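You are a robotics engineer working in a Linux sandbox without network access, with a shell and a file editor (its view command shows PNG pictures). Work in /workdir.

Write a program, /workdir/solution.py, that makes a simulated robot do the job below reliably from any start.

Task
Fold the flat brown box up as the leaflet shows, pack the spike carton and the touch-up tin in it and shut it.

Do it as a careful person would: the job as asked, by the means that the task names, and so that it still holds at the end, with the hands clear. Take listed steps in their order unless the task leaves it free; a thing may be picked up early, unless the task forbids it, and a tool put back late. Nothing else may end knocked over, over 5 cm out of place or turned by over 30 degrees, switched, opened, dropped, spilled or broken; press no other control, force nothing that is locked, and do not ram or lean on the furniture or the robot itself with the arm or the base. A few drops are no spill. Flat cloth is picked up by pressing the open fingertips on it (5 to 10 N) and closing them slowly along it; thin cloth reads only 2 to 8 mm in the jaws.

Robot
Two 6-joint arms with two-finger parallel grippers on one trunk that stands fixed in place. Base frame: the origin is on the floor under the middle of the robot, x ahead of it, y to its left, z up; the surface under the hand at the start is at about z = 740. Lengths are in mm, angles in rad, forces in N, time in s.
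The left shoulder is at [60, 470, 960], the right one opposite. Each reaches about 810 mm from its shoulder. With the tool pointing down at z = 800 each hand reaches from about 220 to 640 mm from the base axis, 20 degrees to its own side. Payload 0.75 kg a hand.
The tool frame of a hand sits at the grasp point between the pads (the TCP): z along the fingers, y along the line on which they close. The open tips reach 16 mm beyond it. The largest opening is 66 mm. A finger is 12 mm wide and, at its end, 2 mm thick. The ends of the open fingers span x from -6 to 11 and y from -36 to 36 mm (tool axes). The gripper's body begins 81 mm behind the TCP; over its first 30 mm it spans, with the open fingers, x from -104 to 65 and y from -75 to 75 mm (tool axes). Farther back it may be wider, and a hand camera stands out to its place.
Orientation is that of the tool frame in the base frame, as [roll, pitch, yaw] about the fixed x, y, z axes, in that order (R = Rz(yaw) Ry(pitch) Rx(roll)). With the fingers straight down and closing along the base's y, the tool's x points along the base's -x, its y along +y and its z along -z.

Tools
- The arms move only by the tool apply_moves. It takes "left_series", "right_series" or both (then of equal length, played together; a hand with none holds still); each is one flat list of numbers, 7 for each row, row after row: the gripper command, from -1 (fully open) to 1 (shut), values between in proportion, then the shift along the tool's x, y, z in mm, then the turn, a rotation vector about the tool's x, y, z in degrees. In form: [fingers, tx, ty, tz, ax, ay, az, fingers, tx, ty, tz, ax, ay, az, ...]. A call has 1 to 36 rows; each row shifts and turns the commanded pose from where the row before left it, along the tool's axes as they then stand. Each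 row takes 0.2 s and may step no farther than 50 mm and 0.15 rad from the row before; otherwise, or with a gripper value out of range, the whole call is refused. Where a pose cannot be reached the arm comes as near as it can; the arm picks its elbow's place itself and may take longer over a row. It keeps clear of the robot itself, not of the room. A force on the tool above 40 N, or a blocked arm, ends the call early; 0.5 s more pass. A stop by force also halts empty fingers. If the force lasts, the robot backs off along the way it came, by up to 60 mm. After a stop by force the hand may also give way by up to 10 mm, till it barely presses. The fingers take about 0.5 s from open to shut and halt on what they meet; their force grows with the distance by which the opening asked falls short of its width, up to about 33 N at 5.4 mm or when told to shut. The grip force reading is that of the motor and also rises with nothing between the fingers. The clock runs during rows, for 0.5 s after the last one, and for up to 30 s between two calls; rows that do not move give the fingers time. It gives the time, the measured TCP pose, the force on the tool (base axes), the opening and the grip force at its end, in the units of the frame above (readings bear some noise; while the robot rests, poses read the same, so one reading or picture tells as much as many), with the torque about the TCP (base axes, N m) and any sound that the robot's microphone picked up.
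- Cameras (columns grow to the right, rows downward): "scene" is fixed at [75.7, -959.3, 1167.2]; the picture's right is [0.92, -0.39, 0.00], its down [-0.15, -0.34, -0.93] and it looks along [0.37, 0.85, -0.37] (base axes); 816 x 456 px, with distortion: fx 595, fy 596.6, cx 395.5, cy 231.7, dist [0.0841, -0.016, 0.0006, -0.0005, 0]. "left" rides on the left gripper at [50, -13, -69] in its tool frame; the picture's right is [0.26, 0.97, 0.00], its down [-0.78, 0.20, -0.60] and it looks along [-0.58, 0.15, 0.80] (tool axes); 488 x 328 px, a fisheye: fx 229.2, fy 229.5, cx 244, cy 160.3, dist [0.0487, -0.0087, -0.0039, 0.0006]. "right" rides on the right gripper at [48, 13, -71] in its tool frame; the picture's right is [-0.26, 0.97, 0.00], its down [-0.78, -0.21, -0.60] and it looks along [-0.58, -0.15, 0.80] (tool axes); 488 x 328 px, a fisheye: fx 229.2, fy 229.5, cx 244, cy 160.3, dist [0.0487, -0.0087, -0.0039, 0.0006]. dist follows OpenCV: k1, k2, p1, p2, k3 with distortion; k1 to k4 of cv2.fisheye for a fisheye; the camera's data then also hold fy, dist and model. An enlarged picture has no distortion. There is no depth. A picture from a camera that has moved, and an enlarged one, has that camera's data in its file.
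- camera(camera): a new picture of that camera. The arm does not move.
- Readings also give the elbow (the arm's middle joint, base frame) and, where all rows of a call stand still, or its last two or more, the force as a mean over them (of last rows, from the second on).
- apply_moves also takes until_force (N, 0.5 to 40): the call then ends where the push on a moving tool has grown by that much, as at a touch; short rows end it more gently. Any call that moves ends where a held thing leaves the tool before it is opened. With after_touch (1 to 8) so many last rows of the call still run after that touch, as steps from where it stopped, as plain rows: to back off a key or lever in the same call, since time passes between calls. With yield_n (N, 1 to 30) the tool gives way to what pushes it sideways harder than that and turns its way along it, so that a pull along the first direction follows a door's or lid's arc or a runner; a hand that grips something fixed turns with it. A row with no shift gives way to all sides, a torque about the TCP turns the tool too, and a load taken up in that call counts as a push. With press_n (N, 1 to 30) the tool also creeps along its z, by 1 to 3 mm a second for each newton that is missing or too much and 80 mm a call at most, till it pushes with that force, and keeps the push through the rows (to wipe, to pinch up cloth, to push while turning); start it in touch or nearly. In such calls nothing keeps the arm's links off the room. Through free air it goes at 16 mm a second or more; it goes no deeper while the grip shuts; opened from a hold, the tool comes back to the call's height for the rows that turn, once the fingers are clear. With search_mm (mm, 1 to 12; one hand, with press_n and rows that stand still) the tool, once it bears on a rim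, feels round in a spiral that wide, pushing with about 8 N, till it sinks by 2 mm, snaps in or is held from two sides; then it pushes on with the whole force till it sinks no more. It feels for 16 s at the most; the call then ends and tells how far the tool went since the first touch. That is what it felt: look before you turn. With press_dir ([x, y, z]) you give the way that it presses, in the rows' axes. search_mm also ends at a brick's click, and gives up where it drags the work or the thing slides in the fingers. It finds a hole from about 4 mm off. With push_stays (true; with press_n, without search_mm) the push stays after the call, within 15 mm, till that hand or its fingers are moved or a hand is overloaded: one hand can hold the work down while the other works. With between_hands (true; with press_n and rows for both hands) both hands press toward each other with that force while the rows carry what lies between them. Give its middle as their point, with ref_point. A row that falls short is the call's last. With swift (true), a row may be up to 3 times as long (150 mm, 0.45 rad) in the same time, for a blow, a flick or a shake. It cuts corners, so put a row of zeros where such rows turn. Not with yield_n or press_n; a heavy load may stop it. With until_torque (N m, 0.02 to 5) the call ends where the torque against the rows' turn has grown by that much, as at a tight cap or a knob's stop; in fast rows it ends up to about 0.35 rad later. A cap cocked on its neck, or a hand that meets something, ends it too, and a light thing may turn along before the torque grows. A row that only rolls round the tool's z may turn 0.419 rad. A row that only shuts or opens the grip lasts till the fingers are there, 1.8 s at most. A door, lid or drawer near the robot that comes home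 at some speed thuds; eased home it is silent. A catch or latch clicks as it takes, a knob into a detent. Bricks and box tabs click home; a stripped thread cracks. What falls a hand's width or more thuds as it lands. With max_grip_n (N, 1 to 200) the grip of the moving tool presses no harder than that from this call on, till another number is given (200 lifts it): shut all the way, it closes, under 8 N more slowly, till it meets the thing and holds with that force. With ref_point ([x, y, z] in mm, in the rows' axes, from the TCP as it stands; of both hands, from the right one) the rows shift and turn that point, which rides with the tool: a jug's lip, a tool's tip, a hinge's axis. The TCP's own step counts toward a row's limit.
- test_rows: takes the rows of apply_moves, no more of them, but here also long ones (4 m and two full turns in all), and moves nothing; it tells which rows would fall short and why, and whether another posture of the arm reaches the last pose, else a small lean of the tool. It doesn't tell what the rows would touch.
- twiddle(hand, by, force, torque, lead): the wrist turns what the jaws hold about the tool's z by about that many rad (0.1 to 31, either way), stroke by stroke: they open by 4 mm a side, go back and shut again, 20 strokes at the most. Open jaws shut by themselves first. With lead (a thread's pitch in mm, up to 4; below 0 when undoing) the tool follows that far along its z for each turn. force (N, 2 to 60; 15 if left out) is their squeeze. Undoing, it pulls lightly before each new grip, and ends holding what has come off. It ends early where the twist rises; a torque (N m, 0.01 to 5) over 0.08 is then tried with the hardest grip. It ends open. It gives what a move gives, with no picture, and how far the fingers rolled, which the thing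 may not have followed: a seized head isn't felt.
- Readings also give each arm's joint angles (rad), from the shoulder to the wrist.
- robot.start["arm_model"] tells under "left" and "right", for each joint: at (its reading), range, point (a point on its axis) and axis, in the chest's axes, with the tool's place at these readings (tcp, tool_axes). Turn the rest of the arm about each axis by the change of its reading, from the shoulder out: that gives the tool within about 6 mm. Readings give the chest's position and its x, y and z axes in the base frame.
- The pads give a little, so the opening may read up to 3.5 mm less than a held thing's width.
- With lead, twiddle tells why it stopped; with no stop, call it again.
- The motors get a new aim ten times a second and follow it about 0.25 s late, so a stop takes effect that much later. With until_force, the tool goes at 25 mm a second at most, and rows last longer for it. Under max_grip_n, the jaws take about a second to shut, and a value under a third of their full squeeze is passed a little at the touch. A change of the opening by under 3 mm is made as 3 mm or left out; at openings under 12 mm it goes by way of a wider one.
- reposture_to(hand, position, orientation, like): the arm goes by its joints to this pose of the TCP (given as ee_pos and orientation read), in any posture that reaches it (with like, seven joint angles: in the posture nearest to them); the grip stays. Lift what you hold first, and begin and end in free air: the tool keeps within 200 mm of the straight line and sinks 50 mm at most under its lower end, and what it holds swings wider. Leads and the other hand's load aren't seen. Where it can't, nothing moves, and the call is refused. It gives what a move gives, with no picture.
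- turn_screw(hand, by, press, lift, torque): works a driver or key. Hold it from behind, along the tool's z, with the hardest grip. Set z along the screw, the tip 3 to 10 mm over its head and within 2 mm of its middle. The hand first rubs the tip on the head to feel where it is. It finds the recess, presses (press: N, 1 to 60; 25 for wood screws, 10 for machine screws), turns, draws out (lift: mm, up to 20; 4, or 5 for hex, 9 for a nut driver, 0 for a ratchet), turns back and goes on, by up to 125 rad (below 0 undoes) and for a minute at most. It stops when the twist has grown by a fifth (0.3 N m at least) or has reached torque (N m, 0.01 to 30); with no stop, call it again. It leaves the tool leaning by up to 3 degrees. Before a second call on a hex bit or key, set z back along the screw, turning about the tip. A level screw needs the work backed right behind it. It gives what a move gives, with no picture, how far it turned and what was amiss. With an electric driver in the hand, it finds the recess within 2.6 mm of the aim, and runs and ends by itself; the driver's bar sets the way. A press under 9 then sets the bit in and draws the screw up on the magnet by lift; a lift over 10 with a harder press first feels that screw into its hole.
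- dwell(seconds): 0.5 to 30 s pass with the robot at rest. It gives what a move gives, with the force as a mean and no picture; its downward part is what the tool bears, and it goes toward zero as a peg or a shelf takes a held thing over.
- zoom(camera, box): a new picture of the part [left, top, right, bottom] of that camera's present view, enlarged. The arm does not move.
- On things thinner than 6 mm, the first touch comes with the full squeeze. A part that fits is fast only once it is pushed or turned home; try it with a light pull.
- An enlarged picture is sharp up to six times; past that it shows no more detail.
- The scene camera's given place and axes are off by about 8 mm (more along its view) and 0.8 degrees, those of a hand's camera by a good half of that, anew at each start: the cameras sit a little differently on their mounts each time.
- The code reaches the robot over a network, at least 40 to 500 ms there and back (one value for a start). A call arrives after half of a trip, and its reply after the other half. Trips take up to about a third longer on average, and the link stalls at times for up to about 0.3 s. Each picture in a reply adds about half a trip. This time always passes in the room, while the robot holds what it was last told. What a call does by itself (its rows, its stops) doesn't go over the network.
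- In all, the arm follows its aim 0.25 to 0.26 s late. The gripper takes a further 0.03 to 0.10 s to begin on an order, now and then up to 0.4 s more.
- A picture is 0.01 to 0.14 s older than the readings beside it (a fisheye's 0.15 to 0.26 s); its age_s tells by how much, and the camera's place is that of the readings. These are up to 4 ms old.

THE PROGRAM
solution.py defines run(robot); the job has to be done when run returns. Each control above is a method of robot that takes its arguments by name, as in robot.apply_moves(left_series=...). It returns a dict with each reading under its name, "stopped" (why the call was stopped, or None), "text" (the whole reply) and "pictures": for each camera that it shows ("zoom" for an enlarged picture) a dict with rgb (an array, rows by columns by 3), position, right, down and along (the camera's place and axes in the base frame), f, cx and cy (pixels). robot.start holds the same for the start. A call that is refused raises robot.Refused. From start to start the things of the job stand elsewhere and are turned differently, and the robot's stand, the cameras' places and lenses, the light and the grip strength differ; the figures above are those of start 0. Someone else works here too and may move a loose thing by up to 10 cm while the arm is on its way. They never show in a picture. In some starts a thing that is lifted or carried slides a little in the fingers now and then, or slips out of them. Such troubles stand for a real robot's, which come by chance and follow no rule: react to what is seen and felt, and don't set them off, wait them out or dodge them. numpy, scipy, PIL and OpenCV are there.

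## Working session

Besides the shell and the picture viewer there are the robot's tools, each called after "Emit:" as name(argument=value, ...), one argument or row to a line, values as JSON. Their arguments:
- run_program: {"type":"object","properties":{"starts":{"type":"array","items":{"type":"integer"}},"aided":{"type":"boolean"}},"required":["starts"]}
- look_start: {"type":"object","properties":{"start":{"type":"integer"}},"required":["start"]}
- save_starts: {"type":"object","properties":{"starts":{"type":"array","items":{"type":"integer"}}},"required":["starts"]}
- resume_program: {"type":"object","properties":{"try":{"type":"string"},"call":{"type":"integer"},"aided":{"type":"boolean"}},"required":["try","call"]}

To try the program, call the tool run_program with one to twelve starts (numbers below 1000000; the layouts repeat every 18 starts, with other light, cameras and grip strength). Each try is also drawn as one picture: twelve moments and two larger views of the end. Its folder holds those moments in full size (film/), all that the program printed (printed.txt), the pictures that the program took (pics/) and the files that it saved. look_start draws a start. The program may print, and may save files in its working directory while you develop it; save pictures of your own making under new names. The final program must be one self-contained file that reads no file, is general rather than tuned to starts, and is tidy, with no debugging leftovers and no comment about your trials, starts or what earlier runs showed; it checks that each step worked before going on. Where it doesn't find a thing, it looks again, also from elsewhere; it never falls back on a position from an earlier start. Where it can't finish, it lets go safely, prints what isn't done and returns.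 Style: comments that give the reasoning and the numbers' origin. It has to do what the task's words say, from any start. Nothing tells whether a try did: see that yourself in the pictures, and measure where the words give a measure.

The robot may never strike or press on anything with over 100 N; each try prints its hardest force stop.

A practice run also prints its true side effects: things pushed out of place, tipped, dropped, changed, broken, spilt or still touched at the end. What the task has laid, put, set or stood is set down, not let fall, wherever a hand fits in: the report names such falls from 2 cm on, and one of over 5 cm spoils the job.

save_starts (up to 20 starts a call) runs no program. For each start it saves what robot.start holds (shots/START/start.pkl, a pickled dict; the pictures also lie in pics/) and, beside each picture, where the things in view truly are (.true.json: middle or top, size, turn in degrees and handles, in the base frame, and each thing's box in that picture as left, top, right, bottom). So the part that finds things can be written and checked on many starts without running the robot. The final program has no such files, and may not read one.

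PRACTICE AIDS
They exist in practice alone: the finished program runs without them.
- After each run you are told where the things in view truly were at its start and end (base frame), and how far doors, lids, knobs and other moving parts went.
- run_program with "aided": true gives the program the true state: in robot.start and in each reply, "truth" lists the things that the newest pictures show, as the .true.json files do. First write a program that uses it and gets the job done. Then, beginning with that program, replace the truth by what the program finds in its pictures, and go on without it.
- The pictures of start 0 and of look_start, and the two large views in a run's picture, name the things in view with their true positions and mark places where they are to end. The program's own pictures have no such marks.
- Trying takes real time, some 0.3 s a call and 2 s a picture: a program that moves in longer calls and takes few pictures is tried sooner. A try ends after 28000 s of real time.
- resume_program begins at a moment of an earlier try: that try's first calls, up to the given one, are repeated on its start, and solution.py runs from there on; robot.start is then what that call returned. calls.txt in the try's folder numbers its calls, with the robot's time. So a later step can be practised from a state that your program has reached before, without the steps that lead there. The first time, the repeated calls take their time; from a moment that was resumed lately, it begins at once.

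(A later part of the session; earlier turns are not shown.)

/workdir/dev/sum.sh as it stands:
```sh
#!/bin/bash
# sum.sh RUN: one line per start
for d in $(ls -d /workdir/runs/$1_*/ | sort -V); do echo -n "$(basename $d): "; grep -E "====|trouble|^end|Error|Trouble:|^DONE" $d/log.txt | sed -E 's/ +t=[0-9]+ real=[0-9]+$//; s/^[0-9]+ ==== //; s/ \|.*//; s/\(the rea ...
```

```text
truly, at the end (base frame, mm): flat brown box middle [404.0, -25.0, 741.0], turned -1.0 degrees; flat brown box wall top middle [402.0, -104.0, 794.0], turned to 90.6 degrees (shut 90.0, open 0.0); flat brown box front wall middle [402.0, -107.0, 768.0], turned to 89.5 degrees (shut 90.0, open 0.0); flat brown box inner wall middle [403.0, -100.0, 768.0], turned to 88.6 degrees (shut 90.0, open 0.0); blue spike middle [601.0, -505.0, 785.0], turned -90.0 degrees; flat brown box back wall middle [405.0, 58.0, 768.0], turned to 87.8 degrees (shut 90.0, open 0.0); flat brown box left back ear middle [348.0, 54.0, 768.0], turned to 89.5 degrees (shut 90.0, open 0.0); flat brown box lid middle [404.0, -18.0, 791.0], turned to 94.5 degrees (shut 90.0, open 0.0); flat brown box left side middle [317.0, -24.0, 768.0], turned to 89.7 degrees (shut 90.0, open 0.0); flat brown box left lid wing middle [325.0, -19.0, 771.0], turned to 97.9 degrees (shut 90.0, open 0.0); blue spike middle [651.0, -505.0, 785.0], turned -90.0 degrees; flat brown box right side middle [490.0, -27.0, 768.0], turned to 89.7 degrees (shut 90.0, open 0.0); drilled block middle [678.0, -505.0, 760.0], turned -90.0 degrees; blue spike middle [703.0, -505.0, 785.0], turned -90.0 degrees
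truly, parts that move: flat brown box left front ear turns from 90 (shut) to 0 (open) degrees: -0 at the start, -77.4 to 137.5 on the way, 89.6 at the end; flat brown box left side turns from 90 (shut) to 0 (open) degrees: -0 at the start, -0 to 160.7 on the way, 89.7 at the end; flat brown box front wall turns from 90 (shut) to 0 (open) degrees: 0 at the start, -0.1 to 90.9 on the way, 89.5 at the end; flat brown box wall top turns from 90 (shut) to 0 (open) degrees: -0 at the start, -0.1 to 98.3 on the way, 90.6 at the end; flat brown box inner wall turns from 90 (shut) to 0 (open) degrees: 0 at the start, 0 to 109.4 on the way, 88.6 at the end; flat brown box left back ear turns from 90 (shut) to 0 (open) degrees: -0 at the start, -77.3 to 142.1 on the way, 89.5 at the end; flat brown box left lid wing turns from 90 (shut) to 0 (open) degrees: -0 at the start, -0 to 172 on the way, 97.9 at the end; flat brown box back wall turns from 90 (shut) to 0 (open) degrees: -0.1 at the start, -1.7 to 90.5 on the way, 87.8 at the end

start 29: the program ran to its end; ended at 198 s after 109 calls; force stops 0; side effects: none; picture: runs/082_start29/film.png
truly, at the start (base frame, mm): flat brown box middle [312.0, -172.0, 742.0], turned 7.0 degrees; spike carton middle [496.0, 125.0, 750.0], turned 173.0 degrees; flat brown box inside top [312.0, -170.0, 743.0], turned 7.0 degrees; touch-up tin middle [405.0, 221.0, 750.0], turned 28.0 degrees; flat brown box lid flap middle [274.0, 136.0, 741.0], turned to -0.0 degrees (shut 90.0, open 0.0); flat brown box right lid wing middle [388.0, 53.0, 741.0], turned to -0.0 degrees (shut 90.0, open 0.0); flat brown box lid middle [286.0, 38.0, 741.0], turned to 0.1 degrees (shut 90.0, open 0.0); flat brown box back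 wall middle [299.0, -64.0, 742.0], turned to -0.1 degrees (shut 90.0, open 0.0); flat brown box right side middle [424.0, -158.0, 742.0], turned to -0.0 degrees (shut 90.0, open 0.0); flat brown box left side middle [199.0, -186.0, 742.0], turned to -0.0 degrees (shut 90.0, open 0.0); flat brown box front wall middle [325.0, -279.0, 742.0], turned to 0.0 degrees (shut 90.0, open 0.0); flat brown box right back ear middle [411.0, -52.0, 742.0], turned to -0.0 degrees (shut 90.0, open 0.0); flat brown box left back ear middle [187.0, -79.0, 742.0], turned to -0.0 degrees (shut 90.0, open 0.0); flat brown box left lid wing middle [184.0, 29.0, 741.0], turned to -0.0 degrees (shut 90.0, open 0.0); flat brown box wall top middle [328.0, -309.0, 742.0], turned to -0.0 degrees (shut 90.0, open 0.0); flat brown box right front ear middle [437.0, -265.0, 742.0], turned to -0.0 degrees (shut 90.0, open 0.0)
truly, at the end (base frame, mm): flat brown box middle [312.0, -172.0, 742.0], turned 7.0 degrees; spike carton middle [579.0, 210.0, 750.0], turned 89.0 degrees; flat brown box inside top [312.0, -170.0, 743.0], turned 7.0 degrees; touch-up tin middle [405.0, 221.0, 750.0], turned 28.0 degrees; flat brown box back wall middle [299.0, -64.0, 742.0], turned to -0.1 degrees (shut 90.0, open 0.0); flat brown box right side middle [424.0, -158.0, 742.0], turned to -0.0 degrees (shut 90.0, open 0.0); flat brown box right lid wing middle [388.0, 53.0, 741.0], turned to -0.0 degrees (shut 90.0, open 0.0); flat brown box lid flap middle [274.0, 136.0, 741.0], turned to -0.0 degrees (shut 90.0, open 0.0); flat brown box right back ear middle [411.0, -52.0, 742.0], turned to -0.0 degrees (shut 90.0, open 0.0); flat brown box lid middle [286.0, 38.0, 741.0], turned to 0.1 degrees (shut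 90.0, open 0.0); flat brown box front wall middle [325.0, -279.0, 742.0], turned to 0.0 degrees (shut 90.0, open 0.0); flat brown box left side middle [199.0, -186.0, 742.0], turned to -0.0 degrees (shut 90.0, open 0.0); flat brown box right front ear middle [437.0, -265.0, 742.0], turned to -0.0 degrees (shut 90.0, open 0.0); flat brown box left back ear middle [187.0, -79.0, 742.0], turned to -0.0 degrees (shut 90.0, open 0.0); flat brown box wall top middle [328.0, -309.0, 742.0], turned to -0.0 degrees (shut 90.0, open 0.0); flat brown box left lid wing middle [184.0, 29.0, 741.0], turned to -0.0 degrees (shut 90.0, open 0.0)
truly, parts that move: flat brown box lid flap turns from 90 (shut) to 0 (open) degrees: -0 at the start, -0 to -0 on the way, -0 at the end; flat brown box right lid wing turns from 90 (shut) to 0 (open) degrees: -0 at the start, -0 to -0 on the way, -0 at the end; flat brown box lid turns from 90 (shut) to 0 (open) degrees: 0.1 at the start, 0.1 to 0.1 on the way, 0.1 at the end; flat brown box back wall turns from 90 (shut) to 0 (open) degrees: -0.1 at the start, -0.1 to -0.1 on the way, -0.1 at the end; flat brown box right side turns from 90 (shut) to 0 (open) degrees: -0 at the start, -0 to -0 on the way, -0 at the end; flat brown box left side turns from 90 (shut) to 0 (open) degrees: -0 at the start, -0 to -0 on the way, -0 at the end; flat brown box front wall turns from 90 (shut) to 0 (open) degrees: 0 at the start, 0 to 0 on the way, 0 at the end; flat brown box right back ear turns from 90 (shut) to 0 (open) degrees: -0 at the start, -0 to -0 on the way, -0 at the end

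start 30: the program ran to its end; ended at 140 s after 102 calls; force stops 0; side effects: none; picture: runs/082_start30/film.png
truly, at the start (base frame, mm): flat brown box middle [441.0, -44.0, 742.0], turned -161.0 degrees; spike carton middle [459.0, 231.0, 750.0], turned -81.0 degrees; flat brown box inside top [442.0, -45.0, 743.0], turned -161.0 degrees; touch-up tin middle [345.0, 231.0, 750.0], turned 29.0 degrees; flat brown box right side middle [334.0, -81.0, 742.0], turned to -0.0 degrees (shut 90.0, open 0.0); flat brown box right front ear middle [299.0, 20.0, 742.0], turned to -0.0 degrees (shut 90.0, open 0.0); flat brown box right back ear middle [370.0, -183.0, 742.0], turned to -0.0 degrees (shut 90.0, open 0.0); flat brown box front wall middle [405.0, 58.0, 742.0], turned to 0.0 degrees (shut 90.0, open 0.0); flat brown box wall top middle [395.0, 87.0, 742.0], turned to -0.0 degrees (shut 90.0, open 0.0); flat brown box inner wall middle [386.0, 114.0, 742.0], turned to 0.0 degrees (shut 90.0, open 0.0); flat brown box back wall middle [477.0, -146.0, 742.0], turned to -0.1 degrees (shut 90.0, open 0.0); flat brown box right lid wing middle [416.0, -280.0, 741.0], turned to -0.0 degrees (shut 90.0, open 0.0); flat brown box left side middle [548.0, -6.0, 742.0], turned to -0.0 degrees (shut 90.0, open 0.0); flat brown box left front ear middle [512.0, 95.0, 742.0], turned to -0.0 degrees (shut 90.0, open 0.0); flat brown box lid middle [511.0, -243.0, 741.0], turned to 0.1 degrees (shut 90.0, open 0.0); flat brown box left back ear middle [583.0, -108.0, 742.0], turned to -0.0 degrees (shut 90.0, open 0.0)
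truly, at the end (base frame, mm): flat brown box middle [441.0, -44.0, 742.0], turned -161.0 degrees; spike carton middle [459.0, 231.0, 750.0], turned -81.0 degrees; flat brown box inside top [442.0, -45.0, 743.0], turned -161.0 degrees; touch-up tin middle [345.0, 231.0, 750.0], turned 29.0 degrees; flat brown box inner wall middle [386.0, 114.0, 742.0], turned to 0.0 degrees (shut 90.0, open 0.0); flat brown box right side middle [334.0, -81.0, 742.0], turned to -0.0 degrees (shut 90.0, open 0.0); flat brown box right back ear middle [370.0, -183.0, 742.0], turned to -0.0 degrees (shut 90.0, open 0.0); flat brown box wall top middle [395.0, 87.0, 742.0], turned to -0.0 degrees (shut 90.0, open 0.0); flat brown box front wall middle [405.0, 58.0, 742.0], turned to 0.0 degrees (shut 90.0, open 0.0); flat brown box right front ear middle [299.0, 20.0, 742.0], turned to -0.0 degrees (shut 90.0, open 0.0); flat brown box back wall middle [477.0, -146.0, 742.0], turned to -0.1 degrees (shut 90.0, open 0.0); flat brown box left front ear middle [512.0, 95.0, 742.0], turned to -0.0 degrees (shut 90.0, open 0.0); flat brown box right lid wing middle [416.0, -280.0, 741.0], turned to -0.0 degrees (shut 90.0, open 0.0); flat brown box lid middle [511.0, -243.0, 741.0], turned to 0.1 degrees (shut 90.0, open 0.0); flat brown box left side middle [548.0, -6.0, 742.0], turned to -0.0 degrees (shut 90.0, open 0.0); flat brown box left back ear middle [583.0, -108.0, 742.0], turned to -0.0 degrees (shut 90.0, open 0.0)
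truly, parts that move: flat brown box right side turns from 90 (shut) to 0 (open) degrees: -0 at the start, -0 to -0 on the way, -0 at the end; flat brown box right front ear turns from 90 (shut) to 0 (open) degrees: -0 at the start, -0 to -0 on the way, -0 at the end; flat brown box right back ear turns from 90 (shut) to 0 (open) degrees: -0 at the start, -0 to -0 on the way, -0 at the end; flat brown box front wall turns from 90 (shut) to 0 (open) degrees: 0 at the start, 0 to 0 on the way, 0 at the end; flat brown box wall top turns from 90 (shut) to 0 (open) degrees: -0 at the start, -0 to -0 on the way, -0 at the end; flat brown box inner wall turns from 90 (shut) to 0 (open) degrees: 0 at the start, 0 to 0 on the way, 0 at the end; flat brown box back wall turns from 90 (shut) to 0 (open) degrees: -0.1 at the start, -0.1 to -0.1 on the way, -0.1 at the end; flat brown box right lid wing turns from 90 (shut) to 0 (open) degrees: -0 at the start, -0 to -0 on the way, -0 at the end

start 31: the program ran to its end; ended at 1278 s after 552 calls; force stops 0; side effects: none; picture: runs/082_start31/film.png
truly, at the start (base frame, mm): flat brown box middle [497.0, -245.0, 742.0], turned 162.0 degrees; spike carton middle [501.0, 64.0, 750.0], turned -11.0 degrees; flat brown box inside top [496.0, -247.0, 743.0], turned 162.0 degrees; touch-up tin middle [382.0, 119.0, 750.0], turned 70.0 degrees; flat brown box back wall middle [463.0, -348.0, 742.0], turned to -0.1 degrees (shut 90.0, open 0.0); flat brown box lid middle [431.0, -446.0, 741.0], turned to 0.1 degrees (shut 90.0, open 0.0); flat brown box right back ear middle [356.0, -312.0, 742.0], turned to -0.0 degrees (shut 90.0, open 0.0); flat brown box left back ear middle [571.0, -383.0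, 742.0], turned to -0.0 degrees (shut 90.0, open 0.0); flat brown box right lid wing middle [332.0, -417.0, 741.0], turned to -0.0 degrees (shut 90.0, open 0.0); flat brown box right front ear middle [423.0, -107.0, 742.0], turned to -0.0 degrees (shut 90.0, open 0.0); flat brown box right side middle [389.0, -210.0, 742.0], turned to -0.0 degrees (shut 90.0, open 0.0); flat brown box left lid wing middle [527.0, -481.0, 741.0], turned to -0.0 degrees (shut 90.0, open 0.0); flat brown box left side middle [604.0, -280.0, 742.0], turned to -0.0 degrees (shut 90.0, open 0.0); flat brown box lid flap middle [400.0, -539.0, 741.0], turned to -0.0 degrees (shut 90.0, open 0.0); flat brown box front wall middle [531.0, -142.0, 742.0], turned to 0.0 degrees (shut 90.0, open 0.0); flat brown box inner wall middle [549.0, -86.0, 742.0], turned to 0.0 degrees (shut 90.0, open 0.0)
truly, at the end (base frame, mm): flat brown box middle [397.0, 17.0, 741.0], turned -179.0 degrees; flat brown box wall top middle [396.0, 96.0, 794.0], turned to 91.1 degrees (shut 90.0, open 0.0); flat brown box front wall middle [396.0, 99.0, 768.0], turned to 89.5 degrees (shut 90.0, open 0.0); flat brown box right front ear middle [338.0, 94.0, 768.0], turned to 89.6 degrees (shut 90.0, open 0.0); flat brown box inner wall middle [396.0, 92.0, 768.0], turned to 88.2 degrees (shut 90.0, open 0.0); flat brown box lid flap middle [396.0, 87.0, 767.0], turned to 85.4 degrees (shut 90.0, open 0.0); flat brown box back wall middle [399.0, -66.0, 768.0], turned to 87.8 degrees (shut 90.0, open 0.0); flat brown box lid middle [398.0, 10.0, 792.0], turned to 94.4 degrees (shut 90.0, open 0.0); flat brown box right side middle [311.0, 15.0, 768.0], turned to 89.7 degrees (shut 90.0, open 0.0); flat brown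 box right lid wing middle [319.0, 11.0, 771.0], turned to 98.8 degrees (shut 90.0, open 0.0); blue spike middle [601.0, -605.0, 785.0], turned -90.0 degrees; flat brown box left side middle [484.0, 19.0, 768.0], turned to 89.7 degrees (shut 90.0, open 0.0); blue spike middle [651.0, -605.0, 785.0], turned -90.0 degrees; drilled block middle [678.0, -605.0, 760.0], turned -90.0 degrees; blue spike middle [703.0, -605.0, 785.0], turned -90.0 degrees
truly, parts that move: flat brown box back wall turns from 90 (shut) to 0 (open) degrees: -0.1 at the start, -1.7 to 90.5 on the way, 87.8 at the end; flat brown box lid turns from 90 (shut) to 0 (open) degrees: 0.1 at the start, -0.8 to 94.7 on the way, 94.4 at the end; flat brown box right back ear turns from 90 (shut) to 0 (open) degrees: -0 at the start, -77.5 to 140.7 on the way, 89.5 at the end; flat brown box left back ear turns from 90 (shut) to 0 (open) degrees: -0 at the start, -78.9 to 139 on the way, 89.5 at the end; flat brown box right lid wing turns from 90 (shut) to 0 (open) degrees: -0 at the start, -0 to 172 on the way, 98.8 at the end; flat brown box right front ear turns from 90 (shut) to 0 (open) degrees: -0 at the start, -77.5 to 140.9 on the way, 89.6 at the end; flat brown box right side turns from 90 (shut) to 0 (open) degrees: -0 at the start, -0 to 160.8 on the way, 89.7 at the end; flat brown box left lid wing turns from 90 (shut) to 0 (open) degrees: -0 at the start, -0 to 172 on the way, 99.2 at the end

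start 33: the program ran to its end; ended at 153 s after 99 calls; force stops 0; side effects: none; picture: runs/082_start33/film.png
truly, at the start (base frame, mm): flat brown box middle [475.0, -125.0, 742.0], turned 137.0 degrees; spike carton middle [363.0, 158.0, 750.0], turned 54.0 degrees; flat brown box inside top [474.0, -126.0, 743.0], turned 137.0 degrees; touch-up tin middle [296.0, -12.0, 750.0], turned -54.0 degrees; flat brown box back wall middle [401.0, -204.0, 742.0], turned to -0.1 degrees (shut 90.0, open 0.0); flat brown box lid middle [331.0, -280.0, 741.0], turned to 0.1 degrees (shut 90.0, open 0.0); flat brown box left back ear middle [484.0, -281.0, 742.0], turned to -0.0 degrees (shut 90.0, open 0.0); flat brown box right back ear middle [319.0, -127.0, 742.0], turned to -0.0 degrees (shut 90.0, open 0.0); flat brown box left lid wing middle [404.0, -352.0, 741.0], turned to -0.0 degrees (shut 90.0, open 0.0); flat brown box right front ear middle [465.0, 31.0, 742.0], turned to -0.0 degrees (shut 90.0, open 0.0); flat brown box left side middle [558.0, -202.0, 742.0], turned to -0.0 degrees (shut 90.0, open 0.0); flat brown box right lid wing middle [254.0, -213.0, 741.0], turned to -0.0 degrees (shut 90.0, open 0.0); flat brown box right side middle [392.0, -48.0, 742.0], turned to -0.0 degrees (shut 90.0, open 0.0); flat brown box lid flap middle [264.0, -352.0, 741.0], turned to -0.0 degrees (shut 90.0, open 0.0); flat brown box front wall middle [548.0, -46.0, 742.0], turned to 0.0 degrees (shut 90.0, open 0.0); flat brown box left front ear middle [631.0, -123.0, 742.0], turned to -0.0 degrees (shut 90.0, open 0.0)
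truly, at the end (base frame, mm): flat brown box middle [475.0, -125.0, 742.0], turned 137.0 degrees; spike carton middle [363.0, 158.0, 750.0], turned 54.0 degrees; flat brown box inside top [474.0, -126.0, 743.0], turned 137.0 degrees; touch-up tin middle [296.0, -12.0, 750.0], turned -54.0 degrees; flat brown box right back ear middle [319.0, -127.0, 742.0], turned to -0.0 degrees (shut 90.0, open 0.0); flat brown box right side middle [392.0, -48.0, 742.0], turned to -0.0 degrees (shut 90.0, open 0.0); flat brown box back wall middle [401.0, -204.0, 742.0], turned to -0.1 degrees (shut 90.0, open 0.0); flat brown box right lid wing middle [254.0, -213.0, 741.0], turned to -0.0 degrees (shut 90.0, open 0.0); flat brown box lid middle [331.0, -280.0, 741.0], turned to 0.1 degrees (shut 90.0, open 0.0); flat brown box right front ear middle [465.0, 31.0, 742.0], turned to -0.0 degrees (shut 90.0, open 0.0); flat brown box left back ear middle [484.0, -281.0, 742.0], turned to -0.0 degrees (shut 90.0, open 0.0); flat brown box front wall middle [548.0, -46.0, 742.0], turned to 0.0 degrees (shut 90.0, open 0.0); flat brown box left side middle [558.0, -202.0, 742.0], turned to -0.0 degrees (shut 90.0, open 0.0); flat brown box left lid wing middle [404.0, -352.0, 741.0], turned to -0.0 degrees (shut 90.0, open 0.0); flat brown box wall top middle [569.0, -24.0, 742.0], turned to -0.0 degrees (shut 90.0, open 0.0); flat brown box lid flap middle [264.0, -352.0, 741.0], turned to -0.0 degrees (shut 90.0, open 0.0)
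truly, parts that move: flat brown box back wall turns from 90 (shut) to 0 (open) degrees: -0.1 at the start, -0.1 to -0.1 on the way, -0.1 at the end; flat brown box lid turns from 90 (shut) to 0 (open) degrees: 0.1 at the start, 0.1 to 0.1 on the way, 0.1 at the end; flat brown box left back ear turns from 90 (shut) to 0 (open) degrees: -0 at the start, -0 to -0 on the way, -0 at the end; flat brown box right back ear turns from 90 (shut) to 0 (open) degrees: -0 at the start, -0 to -0 on the way, -0 at the end; flat brown box left lid wing turns from 90 (shut) to 0 (open) degrees: -0 at the start, -0 to -0 on the way, -0 at the end; flat brown box right front ear turns from 90 (shut) to 0 (open) degrees: -0 at the start, -0 to -0 on the way, -0 at the end; flat brown box left side turns from 90 (shut) to 0 (open) degrees: -0 at the start, -0 to -0 on the way, -0 at the end; flat brown box right lid wing turns from 90 (shut) to 0 (open) degrees: -0 at the start, -0 to -0 on the way, -0 at the end

start 34: the program ran to its end; ended at 1055 s after 533 calls; force stops 0; side effects: none; picture: runs/082_start34/film.png
truly, at the start (base frame, mm): flat brown box middle [546.0, -244.0, 741.0], turned 30.0 degrees; spike carton middle [340.0, 25.0, 753.0], turned -114.0 degrees; flat brown box inside top [545.0, -242.0, 743.0], turned 30.0 degrees; touch-up tin middle [454.0, 131.0, 750.0], turned -137.0 degrees; flat brown box lid flap middle [392.0, 25.0, 741.0], turned to -0.0 degrees (shut 90.0, open 0.0); flat brown box left side middle [448.0, -300.0, 741.0], turned to 0.0 degrees (shut 90.0, open 0.0); flat brown box lid middle [441.0, -60.0, 742.0], turned to 0.0 degrees (shut 90.0, open 0.0); flat brown box left front ear middle [502.0,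 -393.0, 742.0], turned to 0.0 degrees (shut 90.0, open 0.0); flat brown box left lid wing middle [351.0, -108.0, 742.0], turned to 0.0 degrees (shut 90.0, open 0.0); flat brown box left back ear middle [395.0, -206.0, 741.0], turned to 0.0 degrees (shut 90.0, open 0.0); flat brown box right lid wing middle [528.0, -6.0, 742.0], turned to 0.0 degrees (shut 90.0, open 0.0); blue spike middle [551.0, -555.0, 785.0], turned -90.0 degrees; flat brown box front wall middle [600.0, -338.0, 741.0], turned to -0.0 degrees (shut 90.0, open 0.0); flat brown box wall top middle [615.0, -363.0, 741.0], turned to 0.0 degrees (shut 90.0, open 0.0); flat brown box back wall middle [492.0, -150.0, 741.0], turned to -0.0 degrees (shut 90.0, open 0.0); blue spike middle [601.0, -555.0, 785.0], turned -90.0 degrees
truly, at the end (base frame, mm): flat brown box middle [408.0, -26.0, 741.0], turned -1.0 degrees; spike carton middle [252.0, -320.0, 750.0], turned -60.0 degrees; flat brown box inside top [408.0, -24.0, 743.0], turned -1.0 degrees; touch-up tin middle [574.0, 195.0, 750.0], turned -141.0 degrees; flat brown box left lid wing middle [332.0, 159.0, 830.0], turned to 98.9 degrees (shut 90.0, open 0.0); flat brown box lid flap middle [412.0, 227.0, 874.0], turned to 64.1 degrees (shut 90.0, open 0.0); flat brown box lid middle [411.0, 165.0, 811.0], turned to -1.0 degrees (shut 90.0, open 0.0); flat brown box wall top middle [406.0, -104.0, 795.0], turned to 90.3 degrees (shut 90.0, open 0.0); flat brown box left front ear middle [349.0, -103.0, 768.0], turned to 89.6 degrees (shut 90.0, open 0.0); flat brown box left back ear middle [351.0, 56.0, 768.0], turned to 84.4 degrees (shut 90.0, open 0.0); flat brown box front wall middle [406.0, -108.0, 768.0], turned to 89.5 degrees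 (shut 90.0, open 0.0); flat brown box right lid wing middle [489.0, 156.0, 830.0], turned to 99.6 degrees (shut 90.0, open 0.0); flat brown box inner wall middle [407.0, -100.0, 768.0], turned to 88.9 degrees (shut 90.0, open 0.0); flat brown box back wall middle [410.0, 78.0, 756.0], turned to 33.1 degrees (shut 90.0, open 0.0); flat brown box left side middle [321.0, -24.0, 768.0], turned to 89.2 degrees (shut 90.0, open 0.0); flat brown box right back ear middle [467.0, 54.0, 768.0], turned to 84.4 degrees (shut 90.0, open 0.0)
truly, parts that move: flat brown box lid flap turns from 90 (shut) to 0 (open) degrees: -0 at the start, -0 to 114 on the way, 64.1 at the end; flat brown box left side turns from 90 (shut) to 0 (open) degrees: 0 at the start, 0 to 160.6 on the way, 89.2 at the end; flat brown box lid turns from 90 (shut) to 0 (open) degrees: 0 at the start, -1 to 0.7 on the way, -1 at the end; flat brown box left front ear turns from 90 (shut) to 0 (open) degrees: 0 at the start, -77 to 138.3 on the way, 89.6 at the end; flat brown box left lid wing turns from 90 (shut) to 0 (open) degrees: 0 at the start, 0 to 172 on the way, 98.9 at the end; flat brown box left back ear turns from 90 (shut) to 0 (open) degrees: 0 at the start, -76.9 to 142.1 on the way, 84.4 at the end; flat brown box right lid wing turns from 90 (shut) to 0 (open) degrees: 0 at the start, 0 to 172 on the way, 99.6 at the end; flat brown box front wall turns from 90 (shut) to 0 (open) degrees: -0 at the start, -1.7 to 90.8 on the way, 89.5 at the end

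start 35: the program ran to its end; ended at 240 s after 115 calls; force stops 0; side effects: none; picture: runs/082_start35/film.png
truly, at the start (base frame, mm): flat brown box middle [482.0, -186.0, 742.0], turned 169.0 degrees; spike carton middle [564.0, 74.0, 750.0], turned 19.0 degrees; flat brown box inside top [481.0, -188.0, 743.0], turned 169.0 degrees; touch-up tin middle [375.0, 83.0, 750.0], turned 42.0 degrees; flat brown box back wall middle [461.0, -292.0, 742.0], turned to -0.1 degrees (shut 90.0, open 0.0); flat brown box lid middle [442.0, -393.0, 741.0], turned to 0.1 degrees (shut 90.0, open 0.0); flat brown box right lid wing middle [340.0, -377.0, 741.0], turned to -0.0 degrees (shut 90.0, open 0.0); flat brown box right back ear middle [350.0, -270.0, 742.0], turned to -0.0 degrees (shut 90.0, open 0.0); flat brown box left lid wing middle [542.0, -416.0, 741.0], turned to -0.0 degrees (shut 90.0, open 0.0); flat brown box left back ear middle [572.0, -313.0, 742.0], turned to -0.0 degrees (shut 90.0, open 0.0); flat brown box lid flap middle [423.0, -490.0, 741.0], turned to -0.0 degrees (shut 90.0, open 0.0); flat brown box right side middle [371.0, -165.0, 742.0], turned to -0.0 degrees (shut 90.0, open 0.0); flat brown box left side middle [593.0, -208.0, 742.0], turned to -0.0 degrees (shut 90.0, open 0.0); blue spike middle [551.0, -605.0, 785.0], turned -90.0 degrees; flat brown box front wall middle [502.0, -80.0, 742.0], turned to 0.0 degrees (shut 90.0, open 0.0); blue spike middle [601.0, -605.0, 785.0], turned -90.0 degrees
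truly, at the end (base frame, mm): flat brown box middle [482.0, -186.0, 742.0], turned 169.0 degrees; spike carton middle [571.0, 145.0, 750.0], turned 0.0 degrees; flat brown box inside top [481.0, -188.0, 743.0], turned 169.0 degrees; touch-up tin middle [375.0, 91.0, 750.0], turned 43.0 degrees; flat brown box right side middle [371.0, -165.0, 742.0], turned to -0.0 degrees (shut 90.0, open 0.0); flat brown box right front ear middle [391.0, -59.0, 742.0], turned to -0.0 degrees (shut 90.0, open 0.0); flat brown box right back ear middle [350.0, -270.0, 742.0], turned to -0.0 degrees (shut 90.0, open 0.0); flat brown box front wall middle [502.0, -80.0, 742.0], turned to 0.0 degrees (shut 90.0, open 0.0); flat brown box wall top middle [508.0, -50.0, 742.0], turned to -0.0 degrees (shut 90.0, open 0.0); flat brown box inner wall middle [514.0, -22.0, 742.0], turned to 0.0 degrees (shut 90.0, open 0.0); flat brown box back wall middle [461.0, -292.0, 742.0], turned to -0.1 degrees (shut 90.0, open 0.0); flat brown box right lid wing middle [340.0, -377.0, 741.0], turned to -0.0 degrees (shut 90.0, open 0.0); flat brown box left side middle [593.0, -208.0, 742.0], turned to -0.0 degrees (shut 90.0, open 0.0); flat brown box left front ear middle [613.0, -102.0, 742.0], turned to -0.0 degrees (shut 90.0, open 0.0); flat brown box lid middle [442.0, -393.0, 741.0], turned to 0.1 degrees (shut 90.0, open 0.0); flat brown box left back ear middle [572.0, -313.0, 742.0], turned to -0.0 degrees (shut 90.0, open 0.0)
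truly, parts that move: flat brown box back wall turns from 90 (shut) to 0 (open) degrees: -0.1 at the start, -0.1 to -0.1 on the way, -0.1 at the end; flat brown box lid turns from 90 (shut) to 0 (open) degrees: 0.1 at the start, 0.1 to 0.1 on the way, 0.1 at the end; flat brown box right lid wing turns from 90 (shut) to 0 (open) degrees: -0 at the start, -0 to -0 on the way, -0 at the end; flat brown box right back ear turns from 90 (shut) to 0 (open) degrees: -0 at the start, -0 to -0 on the way, -0 at the end; flat brown box left lid wing turns from 90 (shut) to 0 (open) degrees: -0 at the start, -0 to -0 on the way, -0 at the end; flat brown box left back ear turns from 90 (shut) to 0 (open) degrees: -0 at the start, -0 to -0 on the way, -0 at the end; flat brown box lid flap turns from 90 (shut) to 0 (open) degrees: -0 at the start, -0 to -0 on the way, -0 at the end; flat brown box right side turns from 90 (shut) to 0 (open) degrees: -0 at the start, -0 to -0 on the way, -0 at the end
```

```bash
cd /workdir && wc src/*.py && dev/sum.sh 082
```

```text
  111   365  2609 src/a_maths.py
   85   615  3980 src/b_arm.py
  136   928  7342 src/c_motion.py
  100   655  4706 src/d_blank.py
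  111   921  6534 src/e_vision.py
  264  2144 14410 src/f_plan.py
  128   909  7108 src/g_sight.py
   97   880  5803 src/h_items.py
  150  1255  8569 src/i_plan2.py
  249  1729 14023 src/j_worker.py
  275  2137 16883 src/k_job.py
   37   125  1436 src/l_run.py
 1743 12663 93403 total
082_start19: near;far;be-;be+;fe-;fe+;front bent;front wall;tabs;back wall;wing-;wing+;flap;lid up;tabs again;carton;tin;468 trouble a finger has landed on the tin;tin;489 trouble a finger has landed on the tin;tin;510 trouble a finger has landed on the tin;tin;531 trouble a finger has landed on the tin;<run_path>.Trouble: not done: tin;end n=546;
082_start24: near;15 trouble a finger has landed on the carton;near;35 trouble a finger has landed on the carton;near;55 trouble a finger has landed on the carton;near;75 trouble a finger has landed on the carton;<run_path>.Trouble: not done: near;end n=90;
082_start25: near;17 trouble the carton is not in the jaws;near;40 trouble the carton is not in the jaws;near;63 trouble the carton is not in the jaws;near;86 trouble the carton is not in the jaws;<run_path>.Trouble: not done: near;end n=102;
082_start26: near;far;be-;be+;fe-;fe+;front bent;front wall;tabs;back wall;wing-;wing+;378 trouble (right hand):  40 N ;wing+;flap;tabs again;carton;tin;523 trouble a finger has landed on the tin;tin;543 trouble a finger has landed on the tin;tin;563 trouble a finger has landed on the tin;tin;583 trouble a finger has landed on the tin;<run_path>.Trouble: not done: tin;end n=598;
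082_start27: near;17 trouble the carton is not in the jaws;near;38 trouble a finger has landed on the carton;near;60 trouble the carton is not in the jaws;near;83 trouble the carton is not in the jaws;<run_path>.Trouble: not done: near;end n=99;
082_start28: near;17 trouble the carton is not in the jaws;near;40 trouble the carton is not in the jaws;near;64 trouble the carton is not in the jaws;near;far;be-;be+;fe-;fe+;front bent;front wall;tabs;back wall;wing-;wing+;flap;lid up;tabs again;carton;tin;lid shut;DONE ;end n=576;
082_start29: near;30 trouble the tin is not in the jaws;near;53 trouble the tin is not in the jaws;near;74 trouble a finger has landed on the tin;near;94 trouble a finger has landed on the tin;<run_path>.Trouble: not done: near;end n=109;
082_start30: near;17 trouble the carton is not in the jaws;near;40 trouble the carton is not in the jaws;near;63 trouble the carton is not in the jaws;near;86 trouble the carton is not in the jaws;<run_path>.Trouble: not done: near;end n=102;
082_start31: near;far;be+;be-;fe+;fe-;front bent;front wall;tabs;back wall;wing+;wing-;flap;lid up;tabs again;carton;tin;lid shut;DONE ;end n=552;
082_start33: near;17 trouble the carton is not in the jaws;near;40 trouble the carton is not in the jaws;near;61 trouble a finger has landed on the carton;near;83 trouble the carton is not in the jaws;<run_path>.Trouble: not done: near;end n=99;
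082_start34: near;far;be-;be+;fe-;fe+;front bent;front wall;tabs;back wall;wing-;wing+;flap;lid up;tabs again;carton;455 trouble a finger has landed on the carton;carton;476 trouble a finger has landed on the carton;carton;497 trouble a finger has landed on the carton;carton;518 trouble a finger has landed on the carton;<run_path>.Trouble: not done: carton;end n=533;
082_start35: near;30 trouble the tin is not in the jaws;near;53 trouble the tin is not in the jaws;near;76 trouble the tin is not in the jaws;near;99 trouble the tin is not in the jaws;<run_path>.Trouble: not done: near;end n=115;
```

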